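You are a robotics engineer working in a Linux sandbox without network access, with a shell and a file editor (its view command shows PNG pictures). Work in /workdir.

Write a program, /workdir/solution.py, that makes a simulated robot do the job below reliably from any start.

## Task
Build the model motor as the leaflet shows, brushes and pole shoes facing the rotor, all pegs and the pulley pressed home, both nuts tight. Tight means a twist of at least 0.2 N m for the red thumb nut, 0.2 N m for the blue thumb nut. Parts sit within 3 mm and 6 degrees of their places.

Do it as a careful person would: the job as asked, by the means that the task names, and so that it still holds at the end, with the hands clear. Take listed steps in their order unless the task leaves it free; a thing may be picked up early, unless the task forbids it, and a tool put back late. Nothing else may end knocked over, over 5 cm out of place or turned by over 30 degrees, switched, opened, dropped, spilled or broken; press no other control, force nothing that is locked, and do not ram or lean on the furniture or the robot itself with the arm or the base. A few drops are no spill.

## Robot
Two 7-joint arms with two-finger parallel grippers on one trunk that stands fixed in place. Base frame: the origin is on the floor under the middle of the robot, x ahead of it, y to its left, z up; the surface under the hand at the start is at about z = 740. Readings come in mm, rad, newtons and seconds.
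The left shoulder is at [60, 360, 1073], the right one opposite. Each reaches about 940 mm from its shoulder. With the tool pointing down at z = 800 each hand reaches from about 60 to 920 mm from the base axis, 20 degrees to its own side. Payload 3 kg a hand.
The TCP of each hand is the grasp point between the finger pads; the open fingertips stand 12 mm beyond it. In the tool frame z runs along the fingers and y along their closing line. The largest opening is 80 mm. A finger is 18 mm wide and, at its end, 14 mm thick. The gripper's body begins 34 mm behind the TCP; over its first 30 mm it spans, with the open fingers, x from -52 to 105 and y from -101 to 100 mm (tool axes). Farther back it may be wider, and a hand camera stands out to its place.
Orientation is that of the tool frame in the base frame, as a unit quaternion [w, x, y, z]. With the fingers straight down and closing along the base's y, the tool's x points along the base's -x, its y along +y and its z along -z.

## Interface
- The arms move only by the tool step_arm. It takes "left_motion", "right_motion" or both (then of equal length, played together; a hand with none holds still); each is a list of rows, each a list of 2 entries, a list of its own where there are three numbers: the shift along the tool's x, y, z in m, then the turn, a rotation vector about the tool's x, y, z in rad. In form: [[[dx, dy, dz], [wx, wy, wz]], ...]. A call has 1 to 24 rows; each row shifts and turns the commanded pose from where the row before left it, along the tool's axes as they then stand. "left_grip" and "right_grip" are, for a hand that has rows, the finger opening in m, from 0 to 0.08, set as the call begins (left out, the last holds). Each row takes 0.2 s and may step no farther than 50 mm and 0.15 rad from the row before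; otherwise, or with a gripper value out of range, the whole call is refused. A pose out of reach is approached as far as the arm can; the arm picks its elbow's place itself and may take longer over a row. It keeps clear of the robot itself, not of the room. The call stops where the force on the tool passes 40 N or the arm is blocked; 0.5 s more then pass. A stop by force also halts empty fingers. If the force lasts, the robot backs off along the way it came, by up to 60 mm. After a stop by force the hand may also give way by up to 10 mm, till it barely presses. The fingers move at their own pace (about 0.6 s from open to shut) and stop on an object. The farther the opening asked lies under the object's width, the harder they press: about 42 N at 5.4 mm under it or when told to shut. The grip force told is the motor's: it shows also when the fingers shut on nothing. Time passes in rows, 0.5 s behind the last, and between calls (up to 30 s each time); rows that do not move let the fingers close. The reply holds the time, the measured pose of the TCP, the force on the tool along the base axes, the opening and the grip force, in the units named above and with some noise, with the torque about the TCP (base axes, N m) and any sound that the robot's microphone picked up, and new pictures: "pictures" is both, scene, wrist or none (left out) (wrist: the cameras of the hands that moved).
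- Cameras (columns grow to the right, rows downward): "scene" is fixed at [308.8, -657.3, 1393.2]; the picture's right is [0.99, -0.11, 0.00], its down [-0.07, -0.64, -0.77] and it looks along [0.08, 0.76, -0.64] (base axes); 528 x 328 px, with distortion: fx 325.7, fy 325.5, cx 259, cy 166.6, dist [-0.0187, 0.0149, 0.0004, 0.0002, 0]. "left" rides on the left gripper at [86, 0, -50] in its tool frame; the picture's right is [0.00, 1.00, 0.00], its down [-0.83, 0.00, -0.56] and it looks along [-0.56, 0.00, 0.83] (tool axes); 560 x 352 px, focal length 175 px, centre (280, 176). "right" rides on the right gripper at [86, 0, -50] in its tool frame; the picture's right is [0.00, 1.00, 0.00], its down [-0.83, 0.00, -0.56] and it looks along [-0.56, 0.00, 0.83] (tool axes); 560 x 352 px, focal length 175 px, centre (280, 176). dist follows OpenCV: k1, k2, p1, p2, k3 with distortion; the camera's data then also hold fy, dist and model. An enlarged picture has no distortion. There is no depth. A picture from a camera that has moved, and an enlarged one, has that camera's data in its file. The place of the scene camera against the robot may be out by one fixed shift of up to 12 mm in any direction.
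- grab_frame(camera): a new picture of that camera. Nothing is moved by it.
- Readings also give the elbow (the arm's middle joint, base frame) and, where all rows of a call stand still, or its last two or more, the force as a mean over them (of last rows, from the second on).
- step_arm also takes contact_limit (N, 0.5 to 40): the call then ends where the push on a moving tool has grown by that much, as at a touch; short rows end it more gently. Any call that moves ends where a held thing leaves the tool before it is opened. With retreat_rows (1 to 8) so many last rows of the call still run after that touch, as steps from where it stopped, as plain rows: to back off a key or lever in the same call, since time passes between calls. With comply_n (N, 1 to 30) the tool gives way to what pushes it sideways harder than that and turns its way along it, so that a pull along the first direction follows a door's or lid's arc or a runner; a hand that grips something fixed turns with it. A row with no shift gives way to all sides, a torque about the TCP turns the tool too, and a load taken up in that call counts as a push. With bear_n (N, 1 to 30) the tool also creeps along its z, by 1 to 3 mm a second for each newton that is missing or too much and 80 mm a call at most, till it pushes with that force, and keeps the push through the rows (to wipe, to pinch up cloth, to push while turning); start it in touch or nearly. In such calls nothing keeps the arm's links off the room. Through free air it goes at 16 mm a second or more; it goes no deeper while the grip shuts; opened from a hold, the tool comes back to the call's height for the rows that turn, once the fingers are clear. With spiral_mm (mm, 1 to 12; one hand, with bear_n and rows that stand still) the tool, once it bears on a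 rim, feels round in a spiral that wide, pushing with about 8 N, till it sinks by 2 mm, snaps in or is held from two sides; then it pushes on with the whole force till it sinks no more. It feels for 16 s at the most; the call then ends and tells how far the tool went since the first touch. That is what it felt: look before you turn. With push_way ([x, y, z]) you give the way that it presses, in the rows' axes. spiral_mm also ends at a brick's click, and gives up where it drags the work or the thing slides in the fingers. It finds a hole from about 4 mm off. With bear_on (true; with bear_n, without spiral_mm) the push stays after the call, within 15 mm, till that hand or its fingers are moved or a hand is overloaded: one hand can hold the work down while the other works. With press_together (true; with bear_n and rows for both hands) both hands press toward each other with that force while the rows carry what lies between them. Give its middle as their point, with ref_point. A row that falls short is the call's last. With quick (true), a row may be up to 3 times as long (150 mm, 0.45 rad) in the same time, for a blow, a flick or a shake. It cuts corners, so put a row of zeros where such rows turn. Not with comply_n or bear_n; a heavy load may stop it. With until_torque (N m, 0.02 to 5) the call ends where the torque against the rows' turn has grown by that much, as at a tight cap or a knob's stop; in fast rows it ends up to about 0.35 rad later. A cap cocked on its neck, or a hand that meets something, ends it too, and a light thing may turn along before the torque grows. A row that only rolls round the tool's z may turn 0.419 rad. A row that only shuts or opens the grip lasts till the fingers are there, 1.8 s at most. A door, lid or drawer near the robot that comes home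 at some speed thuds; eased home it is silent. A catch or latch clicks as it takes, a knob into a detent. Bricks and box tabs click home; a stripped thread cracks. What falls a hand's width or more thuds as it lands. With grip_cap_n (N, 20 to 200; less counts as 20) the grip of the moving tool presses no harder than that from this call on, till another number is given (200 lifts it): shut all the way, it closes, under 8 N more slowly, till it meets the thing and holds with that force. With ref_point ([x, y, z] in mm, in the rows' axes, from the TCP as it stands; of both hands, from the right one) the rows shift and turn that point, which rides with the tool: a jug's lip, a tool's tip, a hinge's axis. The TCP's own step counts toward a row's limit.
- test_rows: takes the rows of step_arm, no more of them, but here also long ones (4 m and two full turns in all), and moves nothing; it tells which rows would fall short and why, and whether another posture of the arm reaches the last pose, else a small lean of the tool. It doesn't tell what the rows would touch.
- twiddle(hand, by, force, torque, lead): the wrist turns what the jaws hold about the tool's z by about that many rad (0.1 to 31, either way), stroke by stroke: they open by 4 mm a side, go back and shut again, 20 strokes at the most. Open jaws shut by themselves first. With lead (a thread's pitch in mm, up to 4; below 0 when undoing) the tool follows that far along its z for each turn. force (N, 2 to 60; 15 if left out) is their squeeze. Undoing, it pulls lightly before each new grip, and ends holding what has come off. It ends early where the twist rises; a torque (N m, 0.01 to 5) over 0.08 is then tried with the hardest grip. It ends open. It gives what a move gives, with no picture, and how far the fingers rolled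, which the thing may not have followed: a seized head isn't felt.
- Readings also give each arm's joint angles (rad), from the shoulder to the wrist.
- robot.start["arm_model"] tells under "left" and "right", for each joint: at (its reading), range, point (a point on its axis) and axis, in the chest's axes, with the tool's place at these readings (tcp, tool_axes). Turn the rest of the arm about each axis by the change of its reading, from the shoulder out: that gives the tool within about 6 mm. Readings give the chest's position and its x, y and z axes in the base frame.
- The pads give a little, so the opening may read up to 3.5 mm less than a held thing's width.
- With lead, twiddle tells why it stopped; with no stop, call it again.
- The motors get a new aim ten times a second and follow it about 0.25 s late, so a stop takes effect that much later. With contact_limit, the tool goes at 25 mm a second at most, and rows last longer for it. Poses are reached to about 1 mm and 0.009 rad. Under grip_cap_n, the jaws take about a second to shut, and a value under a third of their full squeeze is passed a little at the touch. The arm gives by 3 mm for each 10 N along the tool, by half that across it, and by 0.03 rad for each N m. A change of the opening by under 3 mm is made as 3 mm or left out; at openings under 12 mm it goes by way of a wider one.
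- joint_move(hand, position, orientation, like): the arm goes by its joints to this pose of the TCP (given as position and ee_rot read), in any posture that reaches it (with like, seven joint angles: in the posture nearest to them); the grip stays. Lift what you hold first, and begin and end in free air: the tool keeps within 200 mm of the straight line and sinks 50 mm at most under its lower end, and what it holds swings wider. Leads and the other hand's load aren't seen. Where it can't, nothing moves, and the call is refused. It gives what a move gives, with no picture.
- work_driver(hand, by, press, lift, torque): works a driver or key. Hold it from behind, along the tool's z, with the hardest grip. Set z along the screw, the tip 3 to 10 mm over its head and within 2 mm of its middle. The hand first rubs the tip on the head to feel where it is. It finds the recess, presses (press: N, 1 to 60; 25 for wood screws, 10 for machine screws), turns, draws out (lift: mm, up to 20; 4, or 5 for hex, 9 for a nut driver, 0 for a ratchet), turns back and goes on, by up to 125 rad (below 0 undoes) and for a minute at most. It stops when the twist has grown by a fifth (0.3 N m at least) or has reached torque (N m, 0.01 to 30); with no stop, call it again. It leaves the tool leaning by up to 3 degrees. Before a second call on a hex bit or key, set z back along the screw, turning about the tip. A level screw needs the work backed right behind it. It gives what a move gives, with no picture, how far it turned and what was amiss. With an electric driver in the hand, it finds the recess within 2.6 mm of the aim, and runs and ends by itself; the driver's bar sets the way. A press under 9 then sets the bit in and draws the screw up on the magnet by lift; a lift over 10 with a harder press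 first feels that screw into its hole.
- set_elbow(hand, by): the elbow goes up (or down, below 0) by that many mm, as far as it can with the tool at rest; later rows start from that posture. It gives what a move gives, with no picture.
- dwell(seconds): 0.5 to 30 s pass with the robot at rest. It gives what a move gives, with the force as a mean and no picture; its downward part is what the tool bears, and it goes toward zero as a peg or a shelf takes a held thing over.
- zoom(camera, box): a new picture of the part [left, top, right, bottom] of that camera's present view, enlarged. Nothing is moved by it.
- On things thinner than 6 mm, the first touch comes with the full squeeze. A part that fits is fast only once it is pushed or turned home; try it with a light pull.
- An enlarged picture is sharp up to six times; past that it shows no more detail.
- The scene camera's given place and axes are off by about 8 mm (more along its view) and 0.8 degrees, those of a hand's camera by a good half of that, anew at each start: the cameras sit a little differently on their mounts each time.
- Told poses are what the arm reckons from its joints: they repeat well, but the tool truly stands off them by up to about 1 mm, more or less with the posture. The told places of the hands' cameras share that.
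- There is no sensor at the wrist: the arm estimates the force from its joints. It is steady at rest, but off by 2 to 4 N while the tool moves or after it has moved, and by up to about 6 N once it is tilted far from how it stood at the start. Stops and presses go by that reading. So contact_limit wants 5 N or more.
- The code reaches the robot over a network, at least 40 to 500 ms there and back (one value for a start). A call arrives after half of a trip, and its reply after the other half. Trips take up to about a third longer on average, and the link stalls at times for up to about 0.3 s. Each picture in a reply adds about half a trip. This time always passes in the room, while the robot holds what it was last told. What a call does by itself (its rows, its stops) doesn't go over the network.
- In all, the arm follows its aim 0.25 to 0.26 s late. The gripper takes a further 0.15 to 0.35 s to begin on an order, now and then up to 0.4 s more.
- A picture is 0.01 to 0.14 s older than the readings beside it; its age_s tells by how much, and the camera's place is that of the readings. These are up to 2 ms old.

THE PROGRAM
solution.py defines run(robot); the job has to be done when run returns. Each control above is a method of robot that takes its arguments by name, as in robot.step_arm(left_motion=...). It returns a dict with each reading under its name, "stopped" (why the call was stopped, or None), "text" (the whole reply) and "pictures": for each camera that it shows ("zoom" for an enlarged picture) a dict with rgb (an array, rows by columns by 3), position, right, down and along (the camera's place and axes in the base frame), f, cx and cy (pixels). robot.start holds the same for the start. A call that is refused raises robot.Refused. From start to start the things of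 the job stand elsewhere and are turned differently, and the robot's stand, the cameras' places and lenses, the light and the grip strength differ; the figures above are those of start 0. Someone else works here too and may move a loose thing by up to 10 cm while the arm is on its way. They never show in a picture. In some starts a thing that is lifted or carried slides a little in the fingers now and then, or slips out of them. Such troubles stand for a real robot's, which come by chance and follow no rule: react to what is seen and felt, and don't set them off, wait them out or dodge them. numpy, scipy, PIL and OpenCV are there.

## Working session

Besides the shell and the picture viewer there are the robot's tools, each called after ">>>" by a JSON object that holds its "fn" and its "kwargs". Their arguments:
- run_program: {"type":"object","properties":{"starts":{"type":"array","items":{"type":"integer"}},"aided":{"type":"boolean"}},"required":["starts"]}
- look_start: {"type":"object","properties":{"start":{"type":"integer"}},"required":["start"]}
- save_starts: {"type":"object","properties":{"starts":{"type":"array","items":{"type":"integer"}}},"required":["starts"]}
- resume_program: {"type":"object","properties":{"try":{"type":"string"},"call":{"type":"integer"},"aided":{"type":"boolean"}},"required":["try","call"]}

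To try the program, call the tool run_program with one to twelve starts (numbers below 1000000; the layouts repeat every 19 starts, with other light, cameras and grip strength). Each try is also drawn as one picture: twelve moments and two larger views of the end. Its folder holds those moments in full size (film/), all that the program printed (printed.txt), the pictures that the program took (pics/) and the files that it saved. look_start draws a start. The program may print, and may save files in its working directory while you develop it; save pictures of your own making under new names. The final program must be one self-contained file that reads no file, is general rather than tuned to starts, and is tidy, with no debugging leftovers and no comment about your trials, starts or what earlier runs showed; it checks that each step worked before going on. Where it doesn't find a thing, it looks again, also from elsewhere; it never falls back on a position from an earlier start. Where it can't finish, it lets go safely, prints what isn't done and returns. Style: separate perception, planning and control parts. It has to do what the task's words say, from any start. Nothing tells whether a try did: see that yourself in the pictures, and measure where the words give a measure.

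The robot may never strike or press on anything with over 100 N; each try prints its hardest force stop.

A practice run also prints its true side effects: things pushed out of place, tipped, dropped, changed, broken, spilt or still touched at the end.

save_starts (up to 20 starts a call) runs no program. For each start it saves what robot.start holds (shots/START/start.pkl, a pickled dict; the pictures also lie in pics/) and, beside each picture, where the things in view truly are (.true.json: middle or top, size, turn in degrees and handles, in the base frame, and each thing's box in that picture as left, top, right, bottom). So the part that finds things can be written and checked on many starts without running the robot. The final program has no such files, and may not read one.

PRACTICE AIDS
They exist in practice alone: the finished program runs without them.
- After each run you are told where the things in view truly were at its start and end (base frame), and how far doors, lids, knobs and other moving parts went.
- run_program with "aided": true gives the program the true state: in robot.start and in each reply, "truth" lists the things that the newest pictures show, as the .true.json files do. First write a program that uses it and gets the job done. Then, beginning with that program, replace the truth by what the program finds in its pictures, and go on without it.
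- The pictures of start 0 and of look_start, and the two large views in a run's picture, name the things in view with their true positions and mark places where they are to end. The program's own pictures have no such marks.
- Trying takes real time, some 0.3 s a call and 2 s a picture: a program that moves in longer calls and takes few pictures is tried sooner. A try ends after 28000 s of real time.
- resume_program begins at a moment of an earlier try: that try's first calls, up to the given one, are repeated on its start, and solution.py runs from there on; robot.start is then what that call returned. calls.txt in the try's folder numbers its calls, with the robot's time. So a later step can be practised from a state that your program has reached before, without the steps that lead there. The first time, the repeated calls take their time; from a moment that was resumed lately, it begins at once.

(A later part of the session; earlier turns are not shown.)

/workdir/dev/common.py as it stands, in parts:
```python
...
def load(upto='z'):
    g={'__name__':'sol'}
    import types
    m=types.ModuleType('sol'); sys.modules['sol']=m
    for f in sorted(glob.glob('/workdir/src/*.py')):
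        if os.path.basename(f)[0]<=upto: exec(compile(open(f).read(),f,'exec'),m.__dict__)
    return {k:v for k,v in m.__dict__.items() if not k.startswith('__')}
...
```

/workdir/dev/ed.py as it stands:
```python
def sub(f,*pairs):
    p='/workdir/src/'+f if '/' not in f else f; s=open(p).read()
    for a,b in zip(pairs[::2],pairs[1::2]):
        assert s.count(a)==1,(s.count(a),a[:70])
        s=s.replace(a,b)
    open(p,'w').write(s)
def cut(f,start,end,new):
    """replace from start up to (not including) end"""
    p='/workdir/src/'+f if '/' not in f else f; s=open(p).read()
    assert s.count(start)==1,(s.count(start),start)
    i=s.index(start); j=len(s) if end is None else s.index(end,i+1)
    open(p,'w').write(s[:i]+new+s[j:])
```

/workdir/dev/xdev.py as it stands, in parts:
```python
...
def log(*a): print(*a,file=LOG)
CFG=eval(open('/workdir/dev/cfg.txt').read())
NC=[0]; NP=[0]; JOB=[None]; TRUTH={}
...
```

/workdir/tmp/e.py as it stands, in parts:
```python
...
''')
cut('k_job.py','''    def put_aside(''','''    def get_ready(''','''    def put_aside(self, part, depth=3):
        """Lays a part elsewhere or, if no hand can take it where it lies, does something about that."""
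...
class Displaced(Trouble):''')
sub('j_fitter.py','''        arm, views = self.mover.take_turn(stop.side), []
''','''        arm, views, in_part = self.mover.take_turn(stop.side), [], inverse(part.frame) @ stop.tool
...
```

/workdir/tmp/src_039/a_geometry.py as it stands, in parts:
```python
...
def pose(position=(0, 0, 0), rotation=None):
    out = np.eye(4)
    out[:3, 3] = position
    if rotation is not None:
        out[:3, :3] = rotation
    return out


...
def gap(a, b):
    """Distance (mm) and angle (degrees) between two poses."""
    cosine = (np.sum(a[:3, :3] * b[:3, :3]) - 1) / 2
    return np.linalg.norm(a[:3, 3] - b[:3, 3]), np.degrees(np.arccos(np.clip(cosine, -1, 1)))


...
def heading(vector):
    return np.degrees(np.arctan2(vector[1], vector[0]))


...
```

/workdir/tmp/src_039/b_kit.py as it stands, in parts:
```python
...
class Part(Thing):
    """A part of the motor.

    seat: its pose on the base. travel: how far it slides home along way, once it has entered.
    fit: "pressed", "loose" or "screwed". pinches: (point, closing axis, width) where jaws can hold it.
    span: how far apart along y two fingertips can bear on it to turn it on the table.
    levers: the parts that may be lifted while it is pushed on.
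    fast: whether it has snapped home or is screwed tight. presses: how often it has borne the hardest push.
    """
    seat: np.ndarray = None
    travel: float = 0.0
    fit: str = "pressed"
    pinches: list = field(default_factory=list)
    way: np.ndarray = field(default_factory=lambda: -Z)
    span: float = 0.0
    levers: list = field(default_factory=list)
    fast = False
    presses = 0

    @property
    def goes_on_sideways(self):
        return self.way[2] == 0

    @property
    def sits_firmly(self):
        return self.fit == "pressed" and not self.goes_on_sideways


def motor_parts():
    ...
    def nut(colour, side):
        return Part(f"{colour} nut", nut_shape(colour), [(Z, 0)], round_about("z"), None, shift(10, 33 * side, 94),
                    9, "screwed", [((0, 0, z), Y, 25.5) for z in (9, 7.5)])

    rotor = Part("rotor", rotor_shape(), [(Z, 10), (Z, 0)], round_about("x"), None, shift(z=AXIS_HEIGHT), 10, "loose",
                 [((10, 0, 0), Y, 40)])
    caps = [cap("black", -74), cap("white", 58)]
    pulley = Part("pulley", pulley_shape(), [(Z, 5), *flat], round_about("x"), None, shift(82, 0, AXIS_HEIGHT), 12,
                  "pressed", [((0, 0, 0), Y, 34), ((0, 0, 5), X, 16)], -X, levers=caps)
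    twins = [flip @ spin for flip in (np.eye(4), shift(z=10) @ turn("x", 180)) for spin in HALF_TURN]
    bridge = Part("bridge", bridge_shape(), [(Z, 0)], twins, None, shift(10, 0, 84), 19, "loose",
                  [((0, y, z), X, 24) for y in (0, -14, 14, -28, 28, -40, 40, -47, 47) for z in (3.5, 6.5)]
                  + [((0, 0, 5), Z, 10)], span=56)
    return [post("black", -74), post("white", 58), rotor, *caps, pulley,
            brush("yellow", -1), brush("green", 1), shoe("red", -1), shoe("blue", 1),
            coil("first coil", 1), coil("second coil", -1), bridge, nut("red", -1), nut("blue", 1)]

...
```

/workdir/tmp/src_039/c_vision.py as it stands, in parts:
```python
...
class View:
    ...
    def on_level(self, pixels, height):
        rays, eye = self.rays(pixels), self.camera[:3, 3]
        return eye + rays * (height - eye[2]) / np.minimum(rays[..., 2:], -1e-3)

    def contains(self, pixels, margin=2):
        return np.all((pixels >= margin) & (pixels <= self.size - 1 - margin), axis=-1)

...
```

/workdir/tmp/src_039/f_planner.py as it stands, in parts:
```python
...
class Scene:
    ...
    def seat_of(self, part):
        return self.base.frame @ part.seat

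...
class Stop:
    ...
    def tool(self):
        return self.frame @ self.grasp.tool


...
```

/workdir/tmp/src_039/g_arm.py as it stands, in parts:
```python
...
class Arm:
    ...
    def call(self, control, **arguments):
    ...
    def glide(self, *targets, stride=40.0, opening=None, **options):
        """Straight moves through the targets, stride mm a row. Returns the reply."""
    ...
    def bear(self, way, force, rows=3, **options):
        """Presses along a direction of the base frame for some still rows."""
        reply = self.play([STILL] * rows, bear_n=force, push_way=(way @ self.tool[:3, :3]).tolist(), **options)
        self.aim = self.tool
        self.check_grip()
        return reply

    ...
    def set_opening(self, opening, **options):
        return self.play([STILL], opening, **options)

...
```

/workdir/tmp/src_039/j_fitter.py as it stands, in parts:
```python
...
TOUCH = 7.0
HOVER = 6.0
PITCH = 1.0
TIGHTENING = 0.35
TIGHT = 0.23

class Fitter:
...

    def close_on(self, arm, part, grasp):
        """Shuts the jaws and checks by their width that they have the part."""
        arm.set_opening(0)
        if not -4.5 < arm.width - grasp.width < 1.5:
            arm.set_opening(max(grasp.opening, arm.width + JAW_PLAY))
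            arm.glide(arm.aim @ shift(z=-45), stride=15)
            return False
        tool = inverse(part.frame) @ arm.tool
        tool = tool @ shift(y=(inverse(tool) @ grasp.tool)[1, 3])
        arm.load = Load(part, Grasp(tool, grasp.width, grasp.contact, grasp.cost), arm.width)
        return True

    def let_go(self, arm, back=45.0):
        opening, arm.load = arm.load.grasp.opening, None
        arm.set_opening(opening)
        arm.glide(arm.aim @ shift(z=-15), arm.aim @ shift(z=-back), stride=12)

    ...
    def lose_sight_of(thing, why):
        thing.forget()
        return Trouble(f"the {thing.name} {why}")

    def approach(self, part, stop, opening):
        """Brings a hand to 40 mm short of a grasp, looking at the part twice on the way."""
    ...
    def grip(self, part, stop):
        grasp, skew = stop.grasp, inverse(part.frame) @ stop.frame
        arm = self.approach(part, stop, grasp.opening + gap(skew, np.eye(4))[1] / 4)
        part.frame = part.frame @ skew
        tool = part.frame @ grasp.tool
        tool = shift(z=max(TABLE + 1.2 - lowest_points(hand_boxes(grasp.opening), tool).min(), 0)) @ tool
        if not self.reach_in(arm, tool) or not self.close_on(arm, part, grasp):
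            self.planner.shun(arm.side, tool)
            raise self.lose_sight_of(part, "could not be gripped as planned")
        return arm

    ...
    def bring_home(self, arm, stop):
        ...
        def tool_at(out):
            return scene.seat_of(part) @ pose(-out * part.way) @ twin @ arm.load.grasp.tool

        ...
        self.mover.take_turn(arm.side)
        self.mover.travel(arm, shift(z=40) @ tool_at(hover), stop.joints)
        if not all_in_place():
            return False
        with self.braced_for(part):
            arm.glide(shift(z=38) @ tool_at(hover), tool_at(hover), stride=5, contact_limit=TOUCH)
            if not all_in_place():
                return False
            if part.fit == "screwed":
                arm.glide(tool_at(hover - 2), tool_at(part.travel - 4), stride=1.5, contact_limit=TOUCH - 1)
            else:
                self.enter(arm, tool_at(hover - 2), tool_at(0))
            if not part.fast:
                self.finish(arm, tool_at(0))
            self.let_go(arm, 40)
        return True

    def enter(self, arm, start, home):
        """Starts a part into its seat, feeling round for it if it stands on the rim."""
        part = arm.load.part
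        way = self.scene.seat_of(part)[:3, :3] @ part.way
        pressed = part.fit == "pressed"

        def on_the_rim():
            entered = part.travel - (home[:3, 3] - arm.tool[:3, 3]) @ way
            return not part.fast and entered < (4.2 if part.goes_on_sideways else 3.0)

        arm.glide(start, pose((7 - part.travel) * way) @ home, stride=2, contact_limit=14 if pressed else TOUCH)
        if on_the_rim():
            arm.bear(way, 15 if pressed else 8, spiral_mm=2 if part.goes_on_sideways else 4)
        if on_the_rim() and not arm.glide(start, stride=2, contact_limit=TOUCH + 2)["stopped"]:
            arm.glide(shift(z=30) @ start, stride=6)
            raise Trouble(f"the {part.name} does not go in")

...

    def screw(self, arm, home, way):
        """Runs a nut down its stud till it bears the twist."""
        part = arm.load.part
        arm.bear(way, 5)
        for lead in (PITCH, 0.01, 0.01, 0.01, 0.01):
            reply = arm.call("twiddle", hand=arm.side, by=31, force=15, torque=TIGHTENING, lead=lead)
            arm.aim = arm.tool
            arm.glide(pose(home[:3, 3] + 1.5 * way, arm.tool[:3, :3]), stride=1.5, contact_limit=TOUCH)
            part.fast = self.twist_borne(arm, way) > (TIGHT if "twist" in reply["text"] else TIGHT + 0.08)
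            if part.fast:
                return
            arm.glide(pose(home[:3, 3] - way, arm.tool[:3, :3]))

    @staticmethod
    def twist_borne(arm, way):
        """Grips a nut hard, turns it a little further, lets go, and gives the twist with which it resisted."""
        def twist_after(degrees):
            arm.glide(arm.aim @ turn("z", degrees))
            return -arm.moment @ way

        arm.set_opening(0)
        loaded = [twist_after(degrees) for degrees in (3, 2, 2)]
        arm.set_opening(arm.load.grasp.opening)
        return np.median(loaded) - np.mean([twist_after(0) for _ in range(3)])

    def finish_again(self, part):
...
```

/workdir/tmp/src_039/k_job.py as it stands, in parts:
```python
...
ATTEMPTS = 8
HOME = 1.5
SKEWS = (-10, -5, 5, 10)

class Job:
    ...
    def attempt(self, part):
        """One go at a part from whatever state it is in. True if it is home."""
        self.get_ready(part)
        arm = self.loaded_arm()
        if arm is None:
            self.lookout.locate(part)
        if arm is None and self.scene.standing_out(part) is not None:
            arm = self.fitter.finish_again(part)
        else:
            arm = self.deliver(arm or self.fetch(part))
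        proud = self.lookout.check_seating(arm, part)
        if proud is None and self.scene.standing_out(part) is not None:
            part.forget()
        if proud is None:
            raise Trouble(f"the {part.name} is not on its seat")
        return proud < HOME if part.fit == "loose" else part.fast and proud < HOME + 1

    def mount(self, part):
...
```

```bash
cd /workdir && sed -n 1,652p src/f_planner.py
```

```text
BODY_MARGIN = 4.0
LIMB_RADIUS = 70.0
TRUNK_RADIUS = 120.0
JAW_PLAY = 8.0
LEAST_ROOM = 0.8


@functools.lru_cache(maxsize=None)
def hand_boxes(opening):
    """Middles and half sizes of the hand's boxes; the six of the fingers come first."""
    ranges = np.vstack([finger_boxes(opening), np.add(HAND_BODY, (-BODY_MARGIN, BODY_MARGIN) * 3)]).reshape(-1, 3, 2)
    return ranges.mean(axis=2), np.diff(ranges, axis=2)[..., 0] / 2


def room_for(boxes, tool, points, enough=8.0):
    """The least distance from boxes in the tool's frame to the points, up to enough."""
    middles, halves = boxes
    local = (points - tool[:3, 3]) @ tool[:3, :3]
    local = local[local[:, 2] < (middles + halves)[:, 2].max() + enough]
    local = local[np.all(np.abs(local[:, :2]) < (np.abs(middles) + halves)[:, :2].max(axis=0) + enough, axis=1)]
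    outside = np.maximum(np.abs(local[:, None] - middles) - halves, 0)
    return np.sqrt(np.einsum("nbd,nbd->nb", outside, outside).min(initial=enough ** 2))


def room_along(boxes, tools, points):
    room = np.inf
    for tool in tools:
        room = min(room, room_for(boxes, tool, points))
        if room < LEAST_ROOM:
            break
    return room


def lowest_points(boxes, tool):
    middles, halves = boxes
    return tool[2, 3] + middles @ tool[2, :3] - halves @ np.abs(tool[2, :3])


def clears_table(tool, opening):
    heights = lowest_points(hand_boxes(opening), tool) - TABLE
    return heights[:6].min() > 0 and heights[6:].min() > 12


def hands_apart(one, others):
    """How far apart at least the two hands are, for one grasp and several others on the same part."""
    (middles, halves), relative = hand_boxes(one.opening), inverse(one.tool) @ np.array([g.tool for g in others])
    other_middles, other_halves = np.array([hand_boxes(g.opening) for g in others]).transpose(1, 0, 2, 3)
    rotations = relative[:, :3, :3]
    offsets = (other_middles @ rotations.transpose(0, 2, 1) + relative[:, None, :3, 3])[:, None] - middles[:, None]
    along_one = np.abs(offsets) - halves[:, None] - (other_halves @ np.abs(rotations).transpose(0, 2, 1))[:, None]
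    along_other = np.abs(offsets @ rotations[:, None]) - other_halves[:, None] - (halves @ np.abs(rotations))[:, :, None]
    return np.maximum(along_one, along_other).max(axis=3).min(axis=(1, 2))


def tilt_of(tool):
    return np.degrees(np.arccos(np.clip(-tool[2, 2], -1, 1)))


def cramp(room):
    """The cost of having little room."""
    return 3.0 * max(1 - room / 6, 0) ** 2


@dataclass(eq=False)
class Grasp:
    """The tool's pose in a part's frame. Grasps of one family differ only by a twin of the part."""
    tool: np.ndarray
    width: float
    contact: np.ndarray
    cost: float = 0.0
    family: int = -1

    @property
    def opening(self):
        return round(self.width + JAW_PLAY)

    def moved(self, before=np.eye(4), back=0.0):
        return Grasp(before @ self.tool @ shift(z=-back), self.width, carry(before, self.contact), self.cost, self.family)


def kind_of(grasp, frame):
    """Searches are spread over these kinds of grasps, so that no one kind uses up their patience."""
    return grasp.width, round(tilt_of(frame @ grasp.tool) / 15)


@functools.lru_cache(maxsize=None)
def grasps_of(part):
    """One grasp of each family: the pads lie well on the part, and the rest of the hand keeps off it."""
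    pad = np.array([(x, 0, z) for x in (-7, -3.5, 0, 3.5, 7) for z in (-5, -0.5, 4, 7.2, 10.5)])
    shape, grasps = part.shape, []
    for point, axis, width in part.pinches:
        square = frame_from(point, axis, X if abs(axis[2]) > 0.9 else Z)
        for degrees, back in itertools.product(range(0, 360, 15), (0, 3.5, 7, 10.5)):
            tool = square @ turn("y", degrees) @ shift(z=-back)
            touching = np.all([shape.depth(carry(tool, pad + side * (width / 2 - 1.8) * Y)) < 0 for side in (-1, 1)], axis=0)
            if touching.sum() < 4 or pad[touching, 2].min() > 5:
                continue
            contact = pad[touching].mean(axis=0)
            cost = 2 * max(1 - touching.sum() / 16, 0) + np.linalg.norm(contact - (0, 0, 3)) / 10
            for flipped in (tool, tool @ turn("z", 180)):
                if room_along(hand_boxes(width + 3), (flipped, flipped @ shift(z=-15)), shape.cloud[::2]) > LEAST_ROOM:
                    grasps.append(Grasp(flipped, width, carry(tool, contact), cost, len(grasps)))
    return grasps


def most_upright(part, grasp, ups):
    """The attitudes of a held part with one of the axes up, those with the steepest tool first."""
    return sorted((upright(up) @ twin for up in ups for twin in part.twins), key=lambda turned: tilt_of(turned @ grasp.tool))


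def leanings(part, grasp):
    """(cost, attitude) from which a held part settles the way it usually lies, once it is let go."""
    attitude = most_upright(part, grasp, [part.rests[0][0]])[0]
    axis = unit(np.cross(UP, (attitude @ grasp.tool)[:3, 2]))
    return [((lean / 12) ** 2, pose(rotation=rotation_of(np.radians(lean) * axis)) @ attitude) for lean in (0, 10, 20, 30)]


def restings(part, grasp, attitudes):
    """(cost, pose) of a held part over the origin, as low as it and the hand allow, for each (cost, attitude)."""
    poses = []
    for cost, attitude in attitudes:
        middle, foot = carry(attitude, part.shape.middle), carry(attitude, part.shape.corners)[:, 2].min()
        hand = lowest_points(hand_boxes(grasp.opening), attitude @ grasp.tool).min() - 0.5
        resting = shift(-middle[0], -middle[1], -min(foot, hand)) @ attitude
        poses.append((cost + (tilt_of(resting @ grasp.tool) / 25) ** 2 + max(foot - hand, 0), resting))
    return poses


class Scene:
    """Where everything is believed to be. A thing whose place is not known has no frame."""

    def __init__(self):
        self.base = Thing("base", base_shape(), [(Z, 0)], [np.eye(4)])
        self.holders = [Thing("parts holder", holder_shape(), [(Z, 0)], HALF_TURN) for _ in range(2)]
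        self.parts = motor_parts()
        self.fixtures = []
        self.motor_shapes = {}

    def things(self, *without):
        things = [self.base, *self.holders, *self.fixtures, *self.parts]
        return [thing for thing in things if thing.frame is not None and thing not in without]

    def bodies(self, *without):
        return [thing.body for thing in self.things(*without)]

    def cloud(self, near, reach, without):
        """Points on the things that come within reach of a place."""
        points = np.vstack([np.empty((0, 3))] + [thing.cloud for thing in self.things(without)
                                                 if np.linalg.norm(thing.middle - near) < reach + thing.shape.radius])
        return points[(points[:, 2] > TABLE + 1) & (np.linalg.norm(points - near, axis=1) < reach)]

    def loose(self, *without):
        return [part for part in self.parts if not part.mounted and part.frame is not None and part not in without]

    def mounted(self):
        return [part for part in self.parts if part.mounted]

    def seat_of(self, part):
        return self.base.frame @ part.seat

    def motor(self):
        """The base with what is on it so far, as one thing; the edges of parts with play do not count."""
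        parts = tuple(self.mounted())
        if parts not in self.motor_shapes:
            self.motor_shapes[parts] = joined([(self.base.shape, np.eye(4), True)]
                                              + [(part.shape, part.seat, part.sits_firmly) for part in parts])
        return Thing("motor", self.motor_shapes[parts], self.base.rests, self.base.twins, self.base.frame)

    def standing_out(self, part):
        """How far a part that has entered its seat still stands out of it; None if it is elsewhere."""
        for twin in part.twins if part.frame is not None else ():
            off = inverse(self.seat_of(part)) @ part.frame @ twin
            out = -off[:3, 3] @ part.way
            if -3 < out < part.travel + 2 and gap(off, pose(-out * part.way))[0] < 3.5 and gap(off, np.eye(4))[1] < 13:
                return out
        return None

    @contextlib.contextmanager
    def supposing(self, frames):
        """Puts things at other places (or nowhere) for the while."""
        before = {thing: thing.frame for thing in frames}
        try:
            for thing, frame in frames.items():
                thing.frame = frame
            yield
        finally:
            for thing, frame in before.items():
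                thing.frame = frame

    def forget_motor(self):
        for thing in [self.base, *self.mounted()]:
            thing.forget()

    def move_base(self, frame):
        self.base.frame = frame
        for part in self.mounted():
            part.frame = self.seat_of(part)


@dataclass
class Stop:
    """A grasp of one arm on a part at one place."""
    side: str
    grasp: Grasp
    frame: np.ndarray
    joints: np.ndarray
    cost: float

    @property
    def tool(self):
        return self.frame @ self.grasp.tool


def cheapest(candidates, complete, patience=25):
    """The best completion of (cost so far, ...) candidates; complete gives (added cost, result) or None."""
    best_cost, best = np.inf, None
    for count, (cost, *rest) in enumerate(sorted(candidates, key=first)):
        if cost > best_cost - 0.1 or count > (patience if best is not None else 8 * patience):
            break
        done = complete(*rest)
        if done is not None and cost + done[0] < best_cost:
            best_cost, best = cost + done[0], done[1]
    return best_cost, best


class Planner:
    """Chooses grasps, handovers, free spots and safe ways for the arms."""

    HANDOVER_COST = 4.0

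    def __init__(self, scene, kinematics):
        self.scene, self.kinematics = scene, kinematics
        self.postures = {}
        self.ground = np.empty((0, 2))
        self.shunned = []

    @staticmethod
    def other(side):
        return "left" if side == "right" else "right"

    def limb_is_clear(self, side, joints):
        limb = self.kinematics[side].limb(joints)
        rooms = [limb[:, 2].min() - TABLE - 60, np.linalg.norm(limb[:, :2], axis=1).min() - TRUNK_RADIUS]
        rooms += [thing.shape.depth(carry(inverse(thing.frame), limb)).min()
                  for thing in self.scene.fixtures if thing.corners[:, 2].max() > TABLE + 60]
        return min(rooms) > LIMB_RADIUS

    def posture(self, side, tool):
        """(strain, joints) of a sound posture that also lets the hand draw back and up, or None."""
        key = side, *np.round(tool[:3, 3] / 2), *np.round(tool[:3, :3].ravel(), 2)
        if key not in self.postures:
            kinematics, self.postures[key] = self.kinematics[side], None
            aways = tool @ shift(z=-85), shift(z=75) @ tool
            joints = kinematics.posture(tool) if all(map(kinematics.may_reach, (tool, *aways))) else None
            if joints is not None and self.limb_is_clear(side, joints):
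                drawn = [kinematics.solve(away, joints) for away in aways]
                if all(posture is not None for posture in drawn):
                    self.postures[key] = max(kinematics.strain(joints), 0.7 * max(map(kinematics.strain, drawn))), joints
        return self.postures[key]

    def shun(self, side, tool):
        """Notes a pose at which an arm had no success, so that further plans rather take others."""
        self.shunned.append((side, tool))

    def stop(self, side, grasp, frame):
        tool = frame @ grasp.tool
        posture = self.posture(side, tool)
        if posture is None or posture[0] > 6:
            return None
        failures = sum(by == side and np.all(np.less(gap(tool, place), (100, 20))) for by, place in self.shunned)
        return Stop(side, grasp, frame, posture[1], posture[0] + 4 * failures)

    def pick_options(self, part, skews=(0,)):
        """(cost, grasp, frame) for the ways of taking a part from where it lies.

        With a skew (degrees) the jaws come at it askance, and turn it to that frame as they shut.
        """
        options, centre = [], part.shape.skin_points.mean(axis=0)
        for twin, grasp, skew in itertools.product(part.twins, grasps_of(part), skews):
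            grasp, frame = grasp.moved(twin), part.frame
            if skew:
                frame = frame @ grasp.tool @ turn("x", skew) @ inverse(grasp.tool)
            tool = frame @ grasp.tool
            if tilt_of(tool) < 46 and clears_table(tool, grasp.opening):
                lever = np.linalg.norm(frame[:2, :3] @ (grasp.contact - centre))
                options.append((grasp.cost + (tilt_of(tool) / 25) ** 2 + lever / 20 + abs(skew) / 4, grasp, frame))
        cloud = self.scene.cloud(part.middle, 250, part)
        roomy, counts = [], collections.Counter()
        for cost, grasp, frame in sorted(options, key=first):
            if counts[kind_of(grasp, frame)] < 70:
                room = room_along(hand_boxes(grasp.opening), [frame @ grasp.tool @ shift(z=-back)
                                                              for back in (0, 14, 35, 60, 85)], cloud)
                if room > LEAST_ROOM:
                    roomy.append((cost + cramp(room), grasp, frame))
                    counts[kind_of(grasp, frame)] += 1
        return roomy

    def bracing(self):
        """The Stop at which a hand holds the far post against the push on the pulley."""
        post = self.scene.parts[0]
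        side = "left" if self.scene.base.frame[1, 0] < 0 else "right"
        grasp = Grasp(frame_from((0, 0, 41), Y, -Z), 48, np.array([0.0, 0.0, 37.0]))
        return self.stop(side, grasp, self.scene.seat_of(post))

    def may_place(self, part, side):
        return not part.goes_on_sideways or side != self.bracing().side

    def around_seat(self, part):
        """Points on what the hand must keep off while it brings a part home."""
        cloud = self.scene.cloud(self.scene.seat_of(part)[:3, 3], 250, part)
        if part.goes_on_sideways:
            cloud = np.vstack([cloud, carry(self.bracing().tool, hand_shape(56).cloud)])
        return cloud

    def placing_cost(self, part, grasp, seat, cloud, held=False):
        """What it costs to bring a part home with this grasp, or None if the hand does not fit.

        A grasp that is only planned must leave more to spare than one that is already held.
        """
        tool, limit = seat @ grasp.tool, 48 if held else 36
        if tilt_of(tool) > (limit / 4 if part.fit == "screwed" else limit) or not clears_table(tool, grasp.opening):
            return None
        on_the_way = (tool, pose(-part.travel * seat[:3, :3] @ part.way) @ tool, tool @ shift(z=-15))
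        room = room_along(hand_boxes(grasp.opening - 2 * held), on_the_way, cloud)
        if room < LEAST_ROOM:
            return None
        lever = np.linalg.norm(np.cross(grasp.contact - part.shape.skin_points.mean(axis=0), part.way))
        eye = carry(inverse(self.scene.base.frame) @ tool, NOMINAL_MOUNT[:3, 3])
        unseen = part.seat[2, 3] == 0 and eye[1] * np.sign(part.seat[1, 3]) < 0
< truncated lines 332-405 >
...]

    def regripping(self, part):
        """The Stop at which to take hold of a part again that stands on its seat, or None."""
        places = [(cost, grasp, part.frame) for cost, grasp, _ in self.place_options(part)]
        return min((pair for side in self.kinematics for pair in self.homes(part, side, places, 6)),
                   key=first, default=(0, None))[1]

    @staticmethod
    def takeovers(part, giving, places):
        """(cost, grasp) for second hands that fit beside the first and can bring the part to one of the places."""
        options = [(cost, stop.grasp.moved(twin)) for cost, stop in places for twin in part.twins]
        options = [(cost, grasp) for cost, grasp in options if grasp.tool[:3, 2] @ giving.tool[:3, 2] < 0.6][:600]
        rooms = np.full(len(options), 9.0)
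        for one, other in ((0, 0), (0, 18), (0, 45), (18, 0), (45, 0)):
            live = np.flatnonzero(rooms > 1.5)
            if len(live):
                rooms[live] = np.minimum(rooms[live], hands_apart(
                    giving.moved(back=one), [options[k][1].moved(back=other) for k in live]))
        return sorted(((cost + cramp(room), grasp) for (cost, grasp), room in zip(options, rooms) if room > 1.5), key=first)

    def handover(self, part, side, giving):
        """The giving and the taking Stop for passing a held part to a hand that can bring it home, or None."""
        places = self.homes(part, self.other(side), self.place_options(part), 60)
        return cheapest(self.takeovers(part, giving, places), functools.partial(self.meeting, part, side, giving), 8)[1]

    def picking(self, part):
        """The Stop at which to take a part so that it can be brought home, or None."""
        picks, places = self.pick_options(part), self.place_options(part)
        if not picks or not places:
            return None
        families = collections.defaultdict(list)
        for option in sorted(places, key=first):
            families[option[1].family].append(option)

        def directly(side, grasp):
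            stop, options = self.stop(side, grasp, part.frame), families[grasp.family]
            lasts = self.homes(part, side, options, 6) if stop else []
            return (stop.cost + min(lasts, key=first)[0] - options[0][0], stop) if lasts else None

        def by_handover(stop, taking):
            cost, stops = self.meeting(part, stop.side, stop.grasp, taking)
            return stops and (cost, stop)

        sides = self.sides_for(part.middle)
        best = cheapest([(cost + families[grasp.family][0][0] + bias, side, grasp) for cost, grasp, _ in picks
                         if grasp.family in families for bias, side in sides], directly)
        if best[0] > min(picks, key=first)[0] + min(places, key=first)[0] + self.HANDOVER_COST:
            pairs = []
            for bias, side in sides:
                lasts = self.homes(part, self.other(side), places, 60)
                pairs += [(cost + more + bias + self.HANDOVER_COST, stop, taking)
                          for cost, stop in self.within_reach(side, picks, 30)
                          for more, taking in self.takeovers(part, stop.grasp, lasts)[:4]]
            best = min(best, cheapest(pairs, by_handover), key=first)
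        return best[1]

    def blocker(self, part, at_seat=True):
        """A loose part that lies on this one or, with at_seat, where it has to go; or None."""
        seat = self.scene.seat_of(part)
        above = [(shift(z=rise) @ part.frame, -1.5) for rise in (5, 12, 25)]
        on_the_way = [(pose(-out * seat[:3, :3] @ part.way) @ seat, 2.0) for out in (0, part.travel + 5) if at_seat]
        for other, (frame, margin) in itertools.product(self.scene.loose(part), above + on_the_way):
            if np.linalg.norm(other.middle - carry(frame, part.shape.middle)) < part.shape.radius + other.shape.radius \
                    and part.shape.depth(carry(inverse(frame), other.cloud)).min() < margin:
                return other
        return None

    def hindrance(self, part, plan):
        """A loose part nearby without which, or else without which and its fellows, plan(part) succeeds; or None."""
        def distance(other):
            return min(np.linalg.norm(other.middle - place) for place in (part.middle, self.scene.seat_of(part)[:3, 3]))

        def succeeds_without(others):
            with self.scene.supposing(dict.fromkeys(others)):
                return plan(part) is not None

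        near = [other for other in sorted(self.scene.loose(part), key=distance) if distance(other) < 125][:4]
        if not near or not succeeds_without(near):
            return None
        for other in near[:0:-1] + near[:1]:
            rest = [kept for kept in near if kept is not other]
            near = rest if rest and succeeds_without(rest) else near
        return near[0]

    def best_of(self, picks, point):
        """The cheapest Stop that either arm makes of some pick options at a point, or None."""
        return min(((bias + cost, stop) for bias, side in self.sides_for(point)
                    for cost, stop in self.within_reach(side, picks, 8)), key=first, default=(0, None))[1]

    def lifting(self, part, skews=(0,)):
        """The Stop at which to take a part just to lay it elsewhere, or None."""
        return self.best_of(self.pick_options(part, skews), part.middle)

    def righting(self, part):
        """The Stop at which to take a part that has fallen over, so that it can be set right again; or None."""
        if max((part.frame @ twin)[2, :3] @ part.rests[0][0] for twin in part.twins) > 0.9:
            return None
        picks = [(cost + min(map(first, restings(part, grasp, leanings(part, grasp)))), grasp, frame)
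                 for cost, grasp, frame in self.pick_options(part)]
        return self.best_of([pick for pick in picks if pick[0] < 16], part.middle)

    def gets_shut_in(self, part):
        """Whether no hand will get at a part once the parts before it stand on the base."""
        place = self.scene.parts.index(part)
        frames = {other: self.scene.seat_of(other) if k < place else None for k, other in enumerate(self.scene.parts)}
        with self.scene.supposing({**frames, part: part.frame}):
            return self.lifting(part) is None

    def on_known_ground(self, points):
        """Which points lie amid the places where things have been seen to lie."""
        seen = [thing.middle[:2] for thing in self.scene.things(*self.scene.fixtures)]
        self.ground = np.unique(np.vstack([self.ground, np.round(seen)]), axis=0)
        border = ConvexHull(self.ground).equations
        return (points[..., :2] @ border[:, :2].T + border[:, 2]).max(axis=-1) < 6

    def dragging(self, part):
        """(Stop, last tool pose) for sliding a part under the fingertips to where it can be taken, or None."""
        start, outline = part.frame, part.cloud
        centre = carry(start, part.shape.skin_points.mean(axis=0))
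        top = outline[np.linalg.norm(outline[:, :2] - centre[:2], axis=1) < 14, 2].max()
        cloud = self.scene.cloud(centre, 380, part)
        beside = KDTree(cloud[cloud[:, 2] > outline[:, 2].min() + 1])
        least = min(beside.query(outline[::3])[0].min() - 1, 4)
        span = part.span if abs(start[2, 2]) > 0.99 else 0.0
        presses = [frame_from((*centre[:2], top + 12), turn("z", yaw)[:3, :3] @ (start[:3, 1] if span else X), -Z) @ shift(x)
                   for x in (0, -3, 3) for yaw in range(0, 360, 180 if span else 15)]
        presses.sort(key=lambda tool: -room_for(hand_boxes(round(span)), tool, cloud, 5))

        def change(share, length, way, yaw):
            return pose(centre + share * length * turn("z", way)[:3, 0]) @ turn("z", share * yaw) @ pose(-centre)

        def complete(*move):
            path = [change(share, *move) for share in np.linspace(0, 1, 3 + int(move[0] + abs(move[2])) // 10)]
            if not self.on_known_ground(carry(path[-1], centre)) or any(
                    beside.query(carry(step, outline[::3]), distance_upper_bound=5)[0].min() < least for step in path):
                return None
            for share in (0.7, 1):
                with self.scene.supposing({part: change(share, *move) @ start}):
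                    if self.lifting(part) is None:
                        return None
            for tool, (_, side) in itertools.product(presses[:24], sorted(self.sides_for(centre))):
                if room_along(hand_boxes(round(span)), [step @ tool for step in [shift(z=40), *path]], cloud) > 2:
                    stop = self.stop(side, Grasp(inverse(start) @ tool, span, np.zeros(3)), start)
                    if stop and self.kinematics[side].solve(path[-1] @ tool, stop.joints) is not None:
                        return 0.0, (stop, path[-1] @ tool)
            return None

        moves = itertools.product((0, 20, 35, 55, 80, 110, 150), range(0, 360, 30), (0, 45, -45, 80, -80) if span else (0,))
        return cheapest([(length / 30 + abs(yaw) / 60, length, way, yaw) for length, way, yaw in moves
                         if length or (yaw and not way)], complete, 60)[1]

    def free_spots(self, part):
        """(cost, point) of spots with room for a part: on the holders, or on the table amid the job's things."""
        things = self.scene.things(part)
        spots = np.mgrid[250:760:15, -560:560:15, TABLE:TABLE + 1].reshape(3, -1).T
        levels = [spots[self.on_known_ground(spots - 20 * X)]]
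        tops = [(x, y, HOLDER_HEIGHT) for x in (-12, 0, 12) for y in (-25, 0, 25)]
        levels += [carry(holder.frame, tops) for holder in self.scene.holders if holder.frame is not None]
        cloud, found = np.vstack([thing.cloud[::3] for thing in things]), []
        tall = KDTree(np.vstack([cloud[cloud[:, 2] > TABLE + 65, :2], (0, 0)]))
        for spots in levels:
            room = KDTree(cloud[cloud[:, 2] > spots[0, 2] + 1.5, :2]).query(spots[:, :2])[0] - min(part.shape.radius, 55)
            away = np.linalg.norm(spots - part.middle, axis=1)
            costs = np.maximum(35 - room, 0) / 8 + away / 200 + 2 * (away < 70)
            costs += np.abs(spots[:, 0] - 480) / 150 + np.maximum(np.abs(spots[:, 1]) - 330, 0) / 100
            costs += np.maximum(140 - tall.query(spots[:, :2])[0], 0) / 15
            found += [(costs[k], spots[k]) for k in np.argsort(costs) if room[k] > 5][:4]
        return found

    def laying(self, part, side, grasp, righted=False):
        """The Stop at which an arm lays a held part on a free spot, or None.

        It is laid on any face that it rests on or, if it is to be righted, the way it usually lies.
        """
        attitudes = leanings(part, grasp) if righted else [
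            (0, attitude) for attitude in most_upright(part, grasp, part.shape.stable_ups or [Z])[:2]]
        poses = restings(part, grasp, attitudes + [(20 if righted else 12, pose(rotation=part.frame[:3, :3]))])
        candidates = [(cost + more, pose(spot) @ turn("z", yaw) @ resting)
                      for cost, spot in self.free_spots(part) for more, resting in poses for yaw in range(0, 360, 45)]
        finished = [carry(self.scene.seat_of(other), other.shape.cloud[::3]) for other in self.scene.parts
                    if self.scene.base.frame is not None]

        def complete(frame):
            tool = frame @ grasp.tool
            cloud = np.vstack([self.scene.cloud(tool[:3, 3], 250, part), *finished])
            cloud = cloud[cloud[:, 2] > carry(frame, part.shape.corners)[:, 2].min() + 1.5]
            room = room_along(self.boxes(grasp.opening, part, grasp), (tool, shift(z=25) @ tool), cloud)
            stop = self.stop(side, grasp, frame) if room > 4 else None
            return stop and (stop.cost, stop)

        return cheapest(candidates, complete, 40)[1]

    @staticmethod
    def sides_for(point):
        """(cost, side) of the arms that may work at a point."""
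        return [(max(-sign * point[1], 0) / 150, side) for side, sign in (("left", 1), ("right", -1))
                if sign * point[1] > -470]

    @staticmethod
    def boxes(opening, part=None, grasp=None):
        """The hand's boxes, with one more for a part that it holds."""
        middles, halves = hand_boxes(round(opening))
        if part is None:
            return middles, halves
        corners = carry(inverse(grasp.tool), part.shape.corners)
        low, high = corners.min(axis=0), corners.max(axis=0)
        return np.vstack([middles, (low + high) / 2]), np.vstack([halves, (high - low) / 2])

    @staticmethod
    def in_free_air(tool, boxes, cloud, margin=18.0):
        return lowest_points(boxes, tool).min() > TABLE + 45 and room_for(boxes, tool, cloud, margin) >= margin

    def legs(self, side, start, end, is_free, depth):
        """Postures that lead from one posture to another, bent up and outwards at most depth times over; or None."""
        kinematics = self.kinematics[side]
        if all(map(is_free, np.linspace(start, end, 14)[1:-1])):
            return kinematics.legs(start, end)
        first_tool, tool, last_tool = (kinematics.forward(joints)[0] for joints in np.linspace(start, end, 3))
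        tool[2, 3] = max(tool[2, 3], (first_tool[2, 3] + last_tool[2, 3]) / 2)
        for outwards, rise in ((0, 20), (0, 60), (60, 30), (0, 110), (120, 60), (0, 180)) if depth else ():
            middle = kinematics.solve(pose(outwards * unit(tool[:3, 3] * (1, 1, 0)) + rise * UP) @ tool, (start + end) / 2)
            if middle is not None and is_free(middle, 15):
                there = self.legs(side, start, middle, is_free, depth - 1)
                onwards = there and self.legs(side, middle, end, is_free, depth - 1)
                return onwards and there + onwards
        return None

    def way(self, side, joints, target, goal, boxes, cloud, headroom):
        """How far to rise before a move by the joints, and its postures up to one over the target; or None."""
        kinematics = self.kinematics[side]
        here = kinematics.forward(joints)[0]

        @functools.lru_cache(maxsize=None)
        def raised(at_end, rise):
            tool = shift(z=rise) @ (target if at_end else here)
            return kinematics.solve(tool, goal if at_end else joints) if self.in_free_air(tool, boxes, cloud) else None

        def is_free(posture, spare=0):
            tool = shift(z=-8 - headroom - spare) @ kinematics.forward(posture)[0]
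            return self.in_free_air(tool, boxes, cloud) and self.limb_is_clear(side, posture)

        choices = itertools.product((0, 30, 65, 110, 170, 250), (0, 30, 65, 110, 170, 250), (0, 3))
        for before, after, depth in sorted(choices, key=lambda choice: choice[0] + choice[1] + max(choice) + 60 * choice[2]):
            start, end = raised(False, before), raised(True, after)
            if start is not None and end is not None and (legs := self.legs(side, start, end, is_free, depth)):
                return before, legs
        return None
```

```bash
cd /workdir && cat > tmp/e1.py <<'E'
import sys; sys.path.insert(0,'/workdir/dev')
from ed import *
cut('j_fitter.py','    def screw(self, arm, home, way):','    @staticmethod\n    def twist_borne','''    def screw(self, arm, home, way):
        """Runs a nut down its stud till it bears the twist, keeping the fingertips well over the bridge."""
        part = arm.load.part
        foot = home[:3, 3] + ((self.scene.seat_of(part)[:3, 3] - home[:3, 3]) @ way) * way

        def go_to(height):
            arm.glide(pose(foot - height * way, arm.tool[:3, :3]), stride=1.5, contact_limit=TOUCH)

        arm.bear(way, 5)
        if (foot - arm.tool[:3, 3]) @ way < NUT_GRIP + 2:
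            arm.set_opening(arm.load.grasp.opening)
            go_to(NUT_GRIP + 4)
        for lead, force in [(PITCH, 15)] + 4 * [(0.01, 28)]:
            reply = arm.call("twiddle", hand=arm.side, by=31, force=force, torque=TIGHTENING, lead=lead)
            arm.aim = arm.tool
            if arm.width < arm.load.width / 2:
                self.let_go(arm)
                raise self.lose_sight_of(part, "has come off its stud")
            go_to(NUT_GRIP)
            part.fast = self.twist_borne(arm, way) > (TIGHT if "twist" in reply["text"] else TIGHT + 0.08)
            if part.fast:
                return
            go_to(NUT_GRIP + 1)

''')
sub('j_fitter.py','PITCH = 1.0\n','PITCH = 1.0\nNUT_GRIP = 15.5\n',
'''            if part.fit == "screwed":
                arm.glide(tool_at(hover - 2), tool_at(part.travel - 4), stride=1.5, contact_limit=TOUCH - 1)
            else:
                self.enter(arm, tool_at(hover - 2), tool_at(0))
''','''            self.enter(arm, tool_at(hover - 2), tool_at(0))
''',
'entered < (4.2 if part.goes_on_sideways else 3.0)','entered < part.bite',
'''        arm.glide(start, pose((7 - part.travel) * way) @ home, stride=2, contact_limit=14 if pressed else TOUCH)
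''','''        arm.glide(start, pose((7 - part.travel) * way) @ home, stride=2, contact_limit=14 if pressed else TOUCH)
        if on_the_rim() and part.fit == "screwed":
            arm.bear(way, 5)
''',
'''    def close_on(self, arm, part, grasp):
        """Shuts the jaws and checks by their width that they have the part."""
        arm.set_opening(0)
        if not -4.5 < arm.width - grasp.width < 1.5:''','''    def close_on(self, arm, part, grasp, slack=0.0):
        """Shuts the jaws and checks by their width that they have the part."""
        arm.set_opening(0)
        if not -4.5 < arm.width - grasp.width < 1.5 + slack:''',
'''        arm = self.approach(part, stop, grasp.opening + gap(skew, np.eye(4))[1] / 4)
''','''        slack = gap(skew, np.eye(4))[1] / 4
        arm = self.approach(part, stop, grasp.opening + slack)
''','not self.close_on(arm, part, grasp):\n            self.planner.shun','not self.close_on(arm, part, grasp, slack):\n            self.planner.shun')
sub('b_kit.py','''    fit: "pressed", "loose" or "screwed". pinches''','''    bite: how far it must have entered to be past the rim.
    fit: "pressed", "loose" or "screwed". pinches''','''    span: float = 0.0
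''','''    bite: float = 3.0
    span: float = 0.0
''','9, "screwed", [((0, 0, z), Y, 25.5) for z in (9, 7.5)])','9, "screwed", [((0, 0, z), Y, 25.5) for z in (9, 7.5)], bite=1.6)',
'-X, levers=caps)','-X, bite=4.2, levers=caps)')
sub('k_job.py','''        return proud < HOME if part.fit == "loose" else part.fast and proud < HOME + 1
''','''        return proud < HOME[part.fit] and (part.fast or part.fit == "loose")
''','HOME = 1.5\n','HOME = {"loose": 1.5, "screwed": 1.5, "pressed": 2.5}\n')
E
python3 tmp/e1.py; grep -n -B2 -A8 'def wrap\|def heading\|def on_level' src/*.py; grep -n 'HOME' src/*.py; cat dev/ed.py
```

```text
src/a_geometry.py-90-
src/a_geometry.py-91-
src/a_geometry.py:92:def heading(vector):
src/a_geometry.py-93-    return np.degrees(np.arctan2(vector[1], vector[0]))
src/a_geometry.py-94-
src/a_geometry.py-95-
src/a_geometry.py:96:def wrap(degrees):
src/a_geometry.py-97-    return (degrees + 180.0) % 360.0 - 180.0
src/a_geometry.py-98-
src/a_geometry.py-99-
src/a_geometry.py-100-class Solid:
src/a_geometry.py-101-    """A convex body of one colour, kept as corners, planes and edges."""
src/a_geometry.py-102-
src/a_geometry.py-103-    def __init__(self, corners, colour, outline=True):
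src/a_geometry.py-104-        self.corners = np.asarray(corners, float)
--
src/c_vision.py-44-        return np.concatenate([flat, np.ones_like(flat[..., :1])], axis=-1) @ self.camera[:3, :3].T
src/c_vision.py-45-
src/c_vision.py:46:    def on_level(self, pixels, height):
src/c_vision.py-47-        rays, eye = self.rays(pixels), self.camera[:3, 3]
src/c_vision.py-48-        return eye + rays * (height - eye[2]) / np.minimum(rays[..., 2:], -1e-3)
src/c_vision.py-49-
src/c_vision.py-50-    def contains(self, pixels, margin=2):
src/c_vision.py-51-        return np.all((pixels >= margin) & (pixels <= self.size - 1 - margin), axis=-1)
src/c_vision.py-52-
src/c_vision.py-53-    def shows(self, points, others=()):
src/c_vision.py-54-        """Which points are in the picture and not behind a known thing."""
src/k_job.py:8:HOME = {"loose": 1.5, "screwed": 1.5, "pressed": 2.5}
src/k_job.py:111:        return proud < HOME[part.fit] and (part.fast or part.fit == "loose")
def sub(f,*pairs):
    p='/workdir/src/'+f if '/' not in f else f; s=open(p).read()
    for a,b in zip(pairs[::2],pairs[1::2]):
        assert s.count(a)==1,(s.count(a),a[:70])
        s=s.replace(a,b)
    open(p,'w').write(s)
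def cut(f,start,end,new):
    """replace from start up to (not including) end"""
    p='/workdir/src/'+f if '/' not in f else f; s=open(p).read()
    assert s.count(start)==1,(s.count(start),start)
    i=s.index(start); j=len(s) if end is None else s.index(end,i+1)
    open(p,'w').write(s[:i]+new+s[j:])
```

```bash
cd /workdir && cat > tmp/e1.py <<'E'
import sys; sys.path.insert(0,'/workdir/dev')
from ed import *
cut('a_geometry.py','def heading(vector):','class Solid:','')
cut('c_vision.py','    def on_level(self','    def contains(','')
E
python3 tmp/e1.py; grep -n 'heading(\|wrap(\|on_level' dev/xdev.py dev/off.py dev/rep.py; python3 dev/build.py z xdev.py; cat dev/cfg.txt
```

```text
3004 lines
dict(attempts=6)
```

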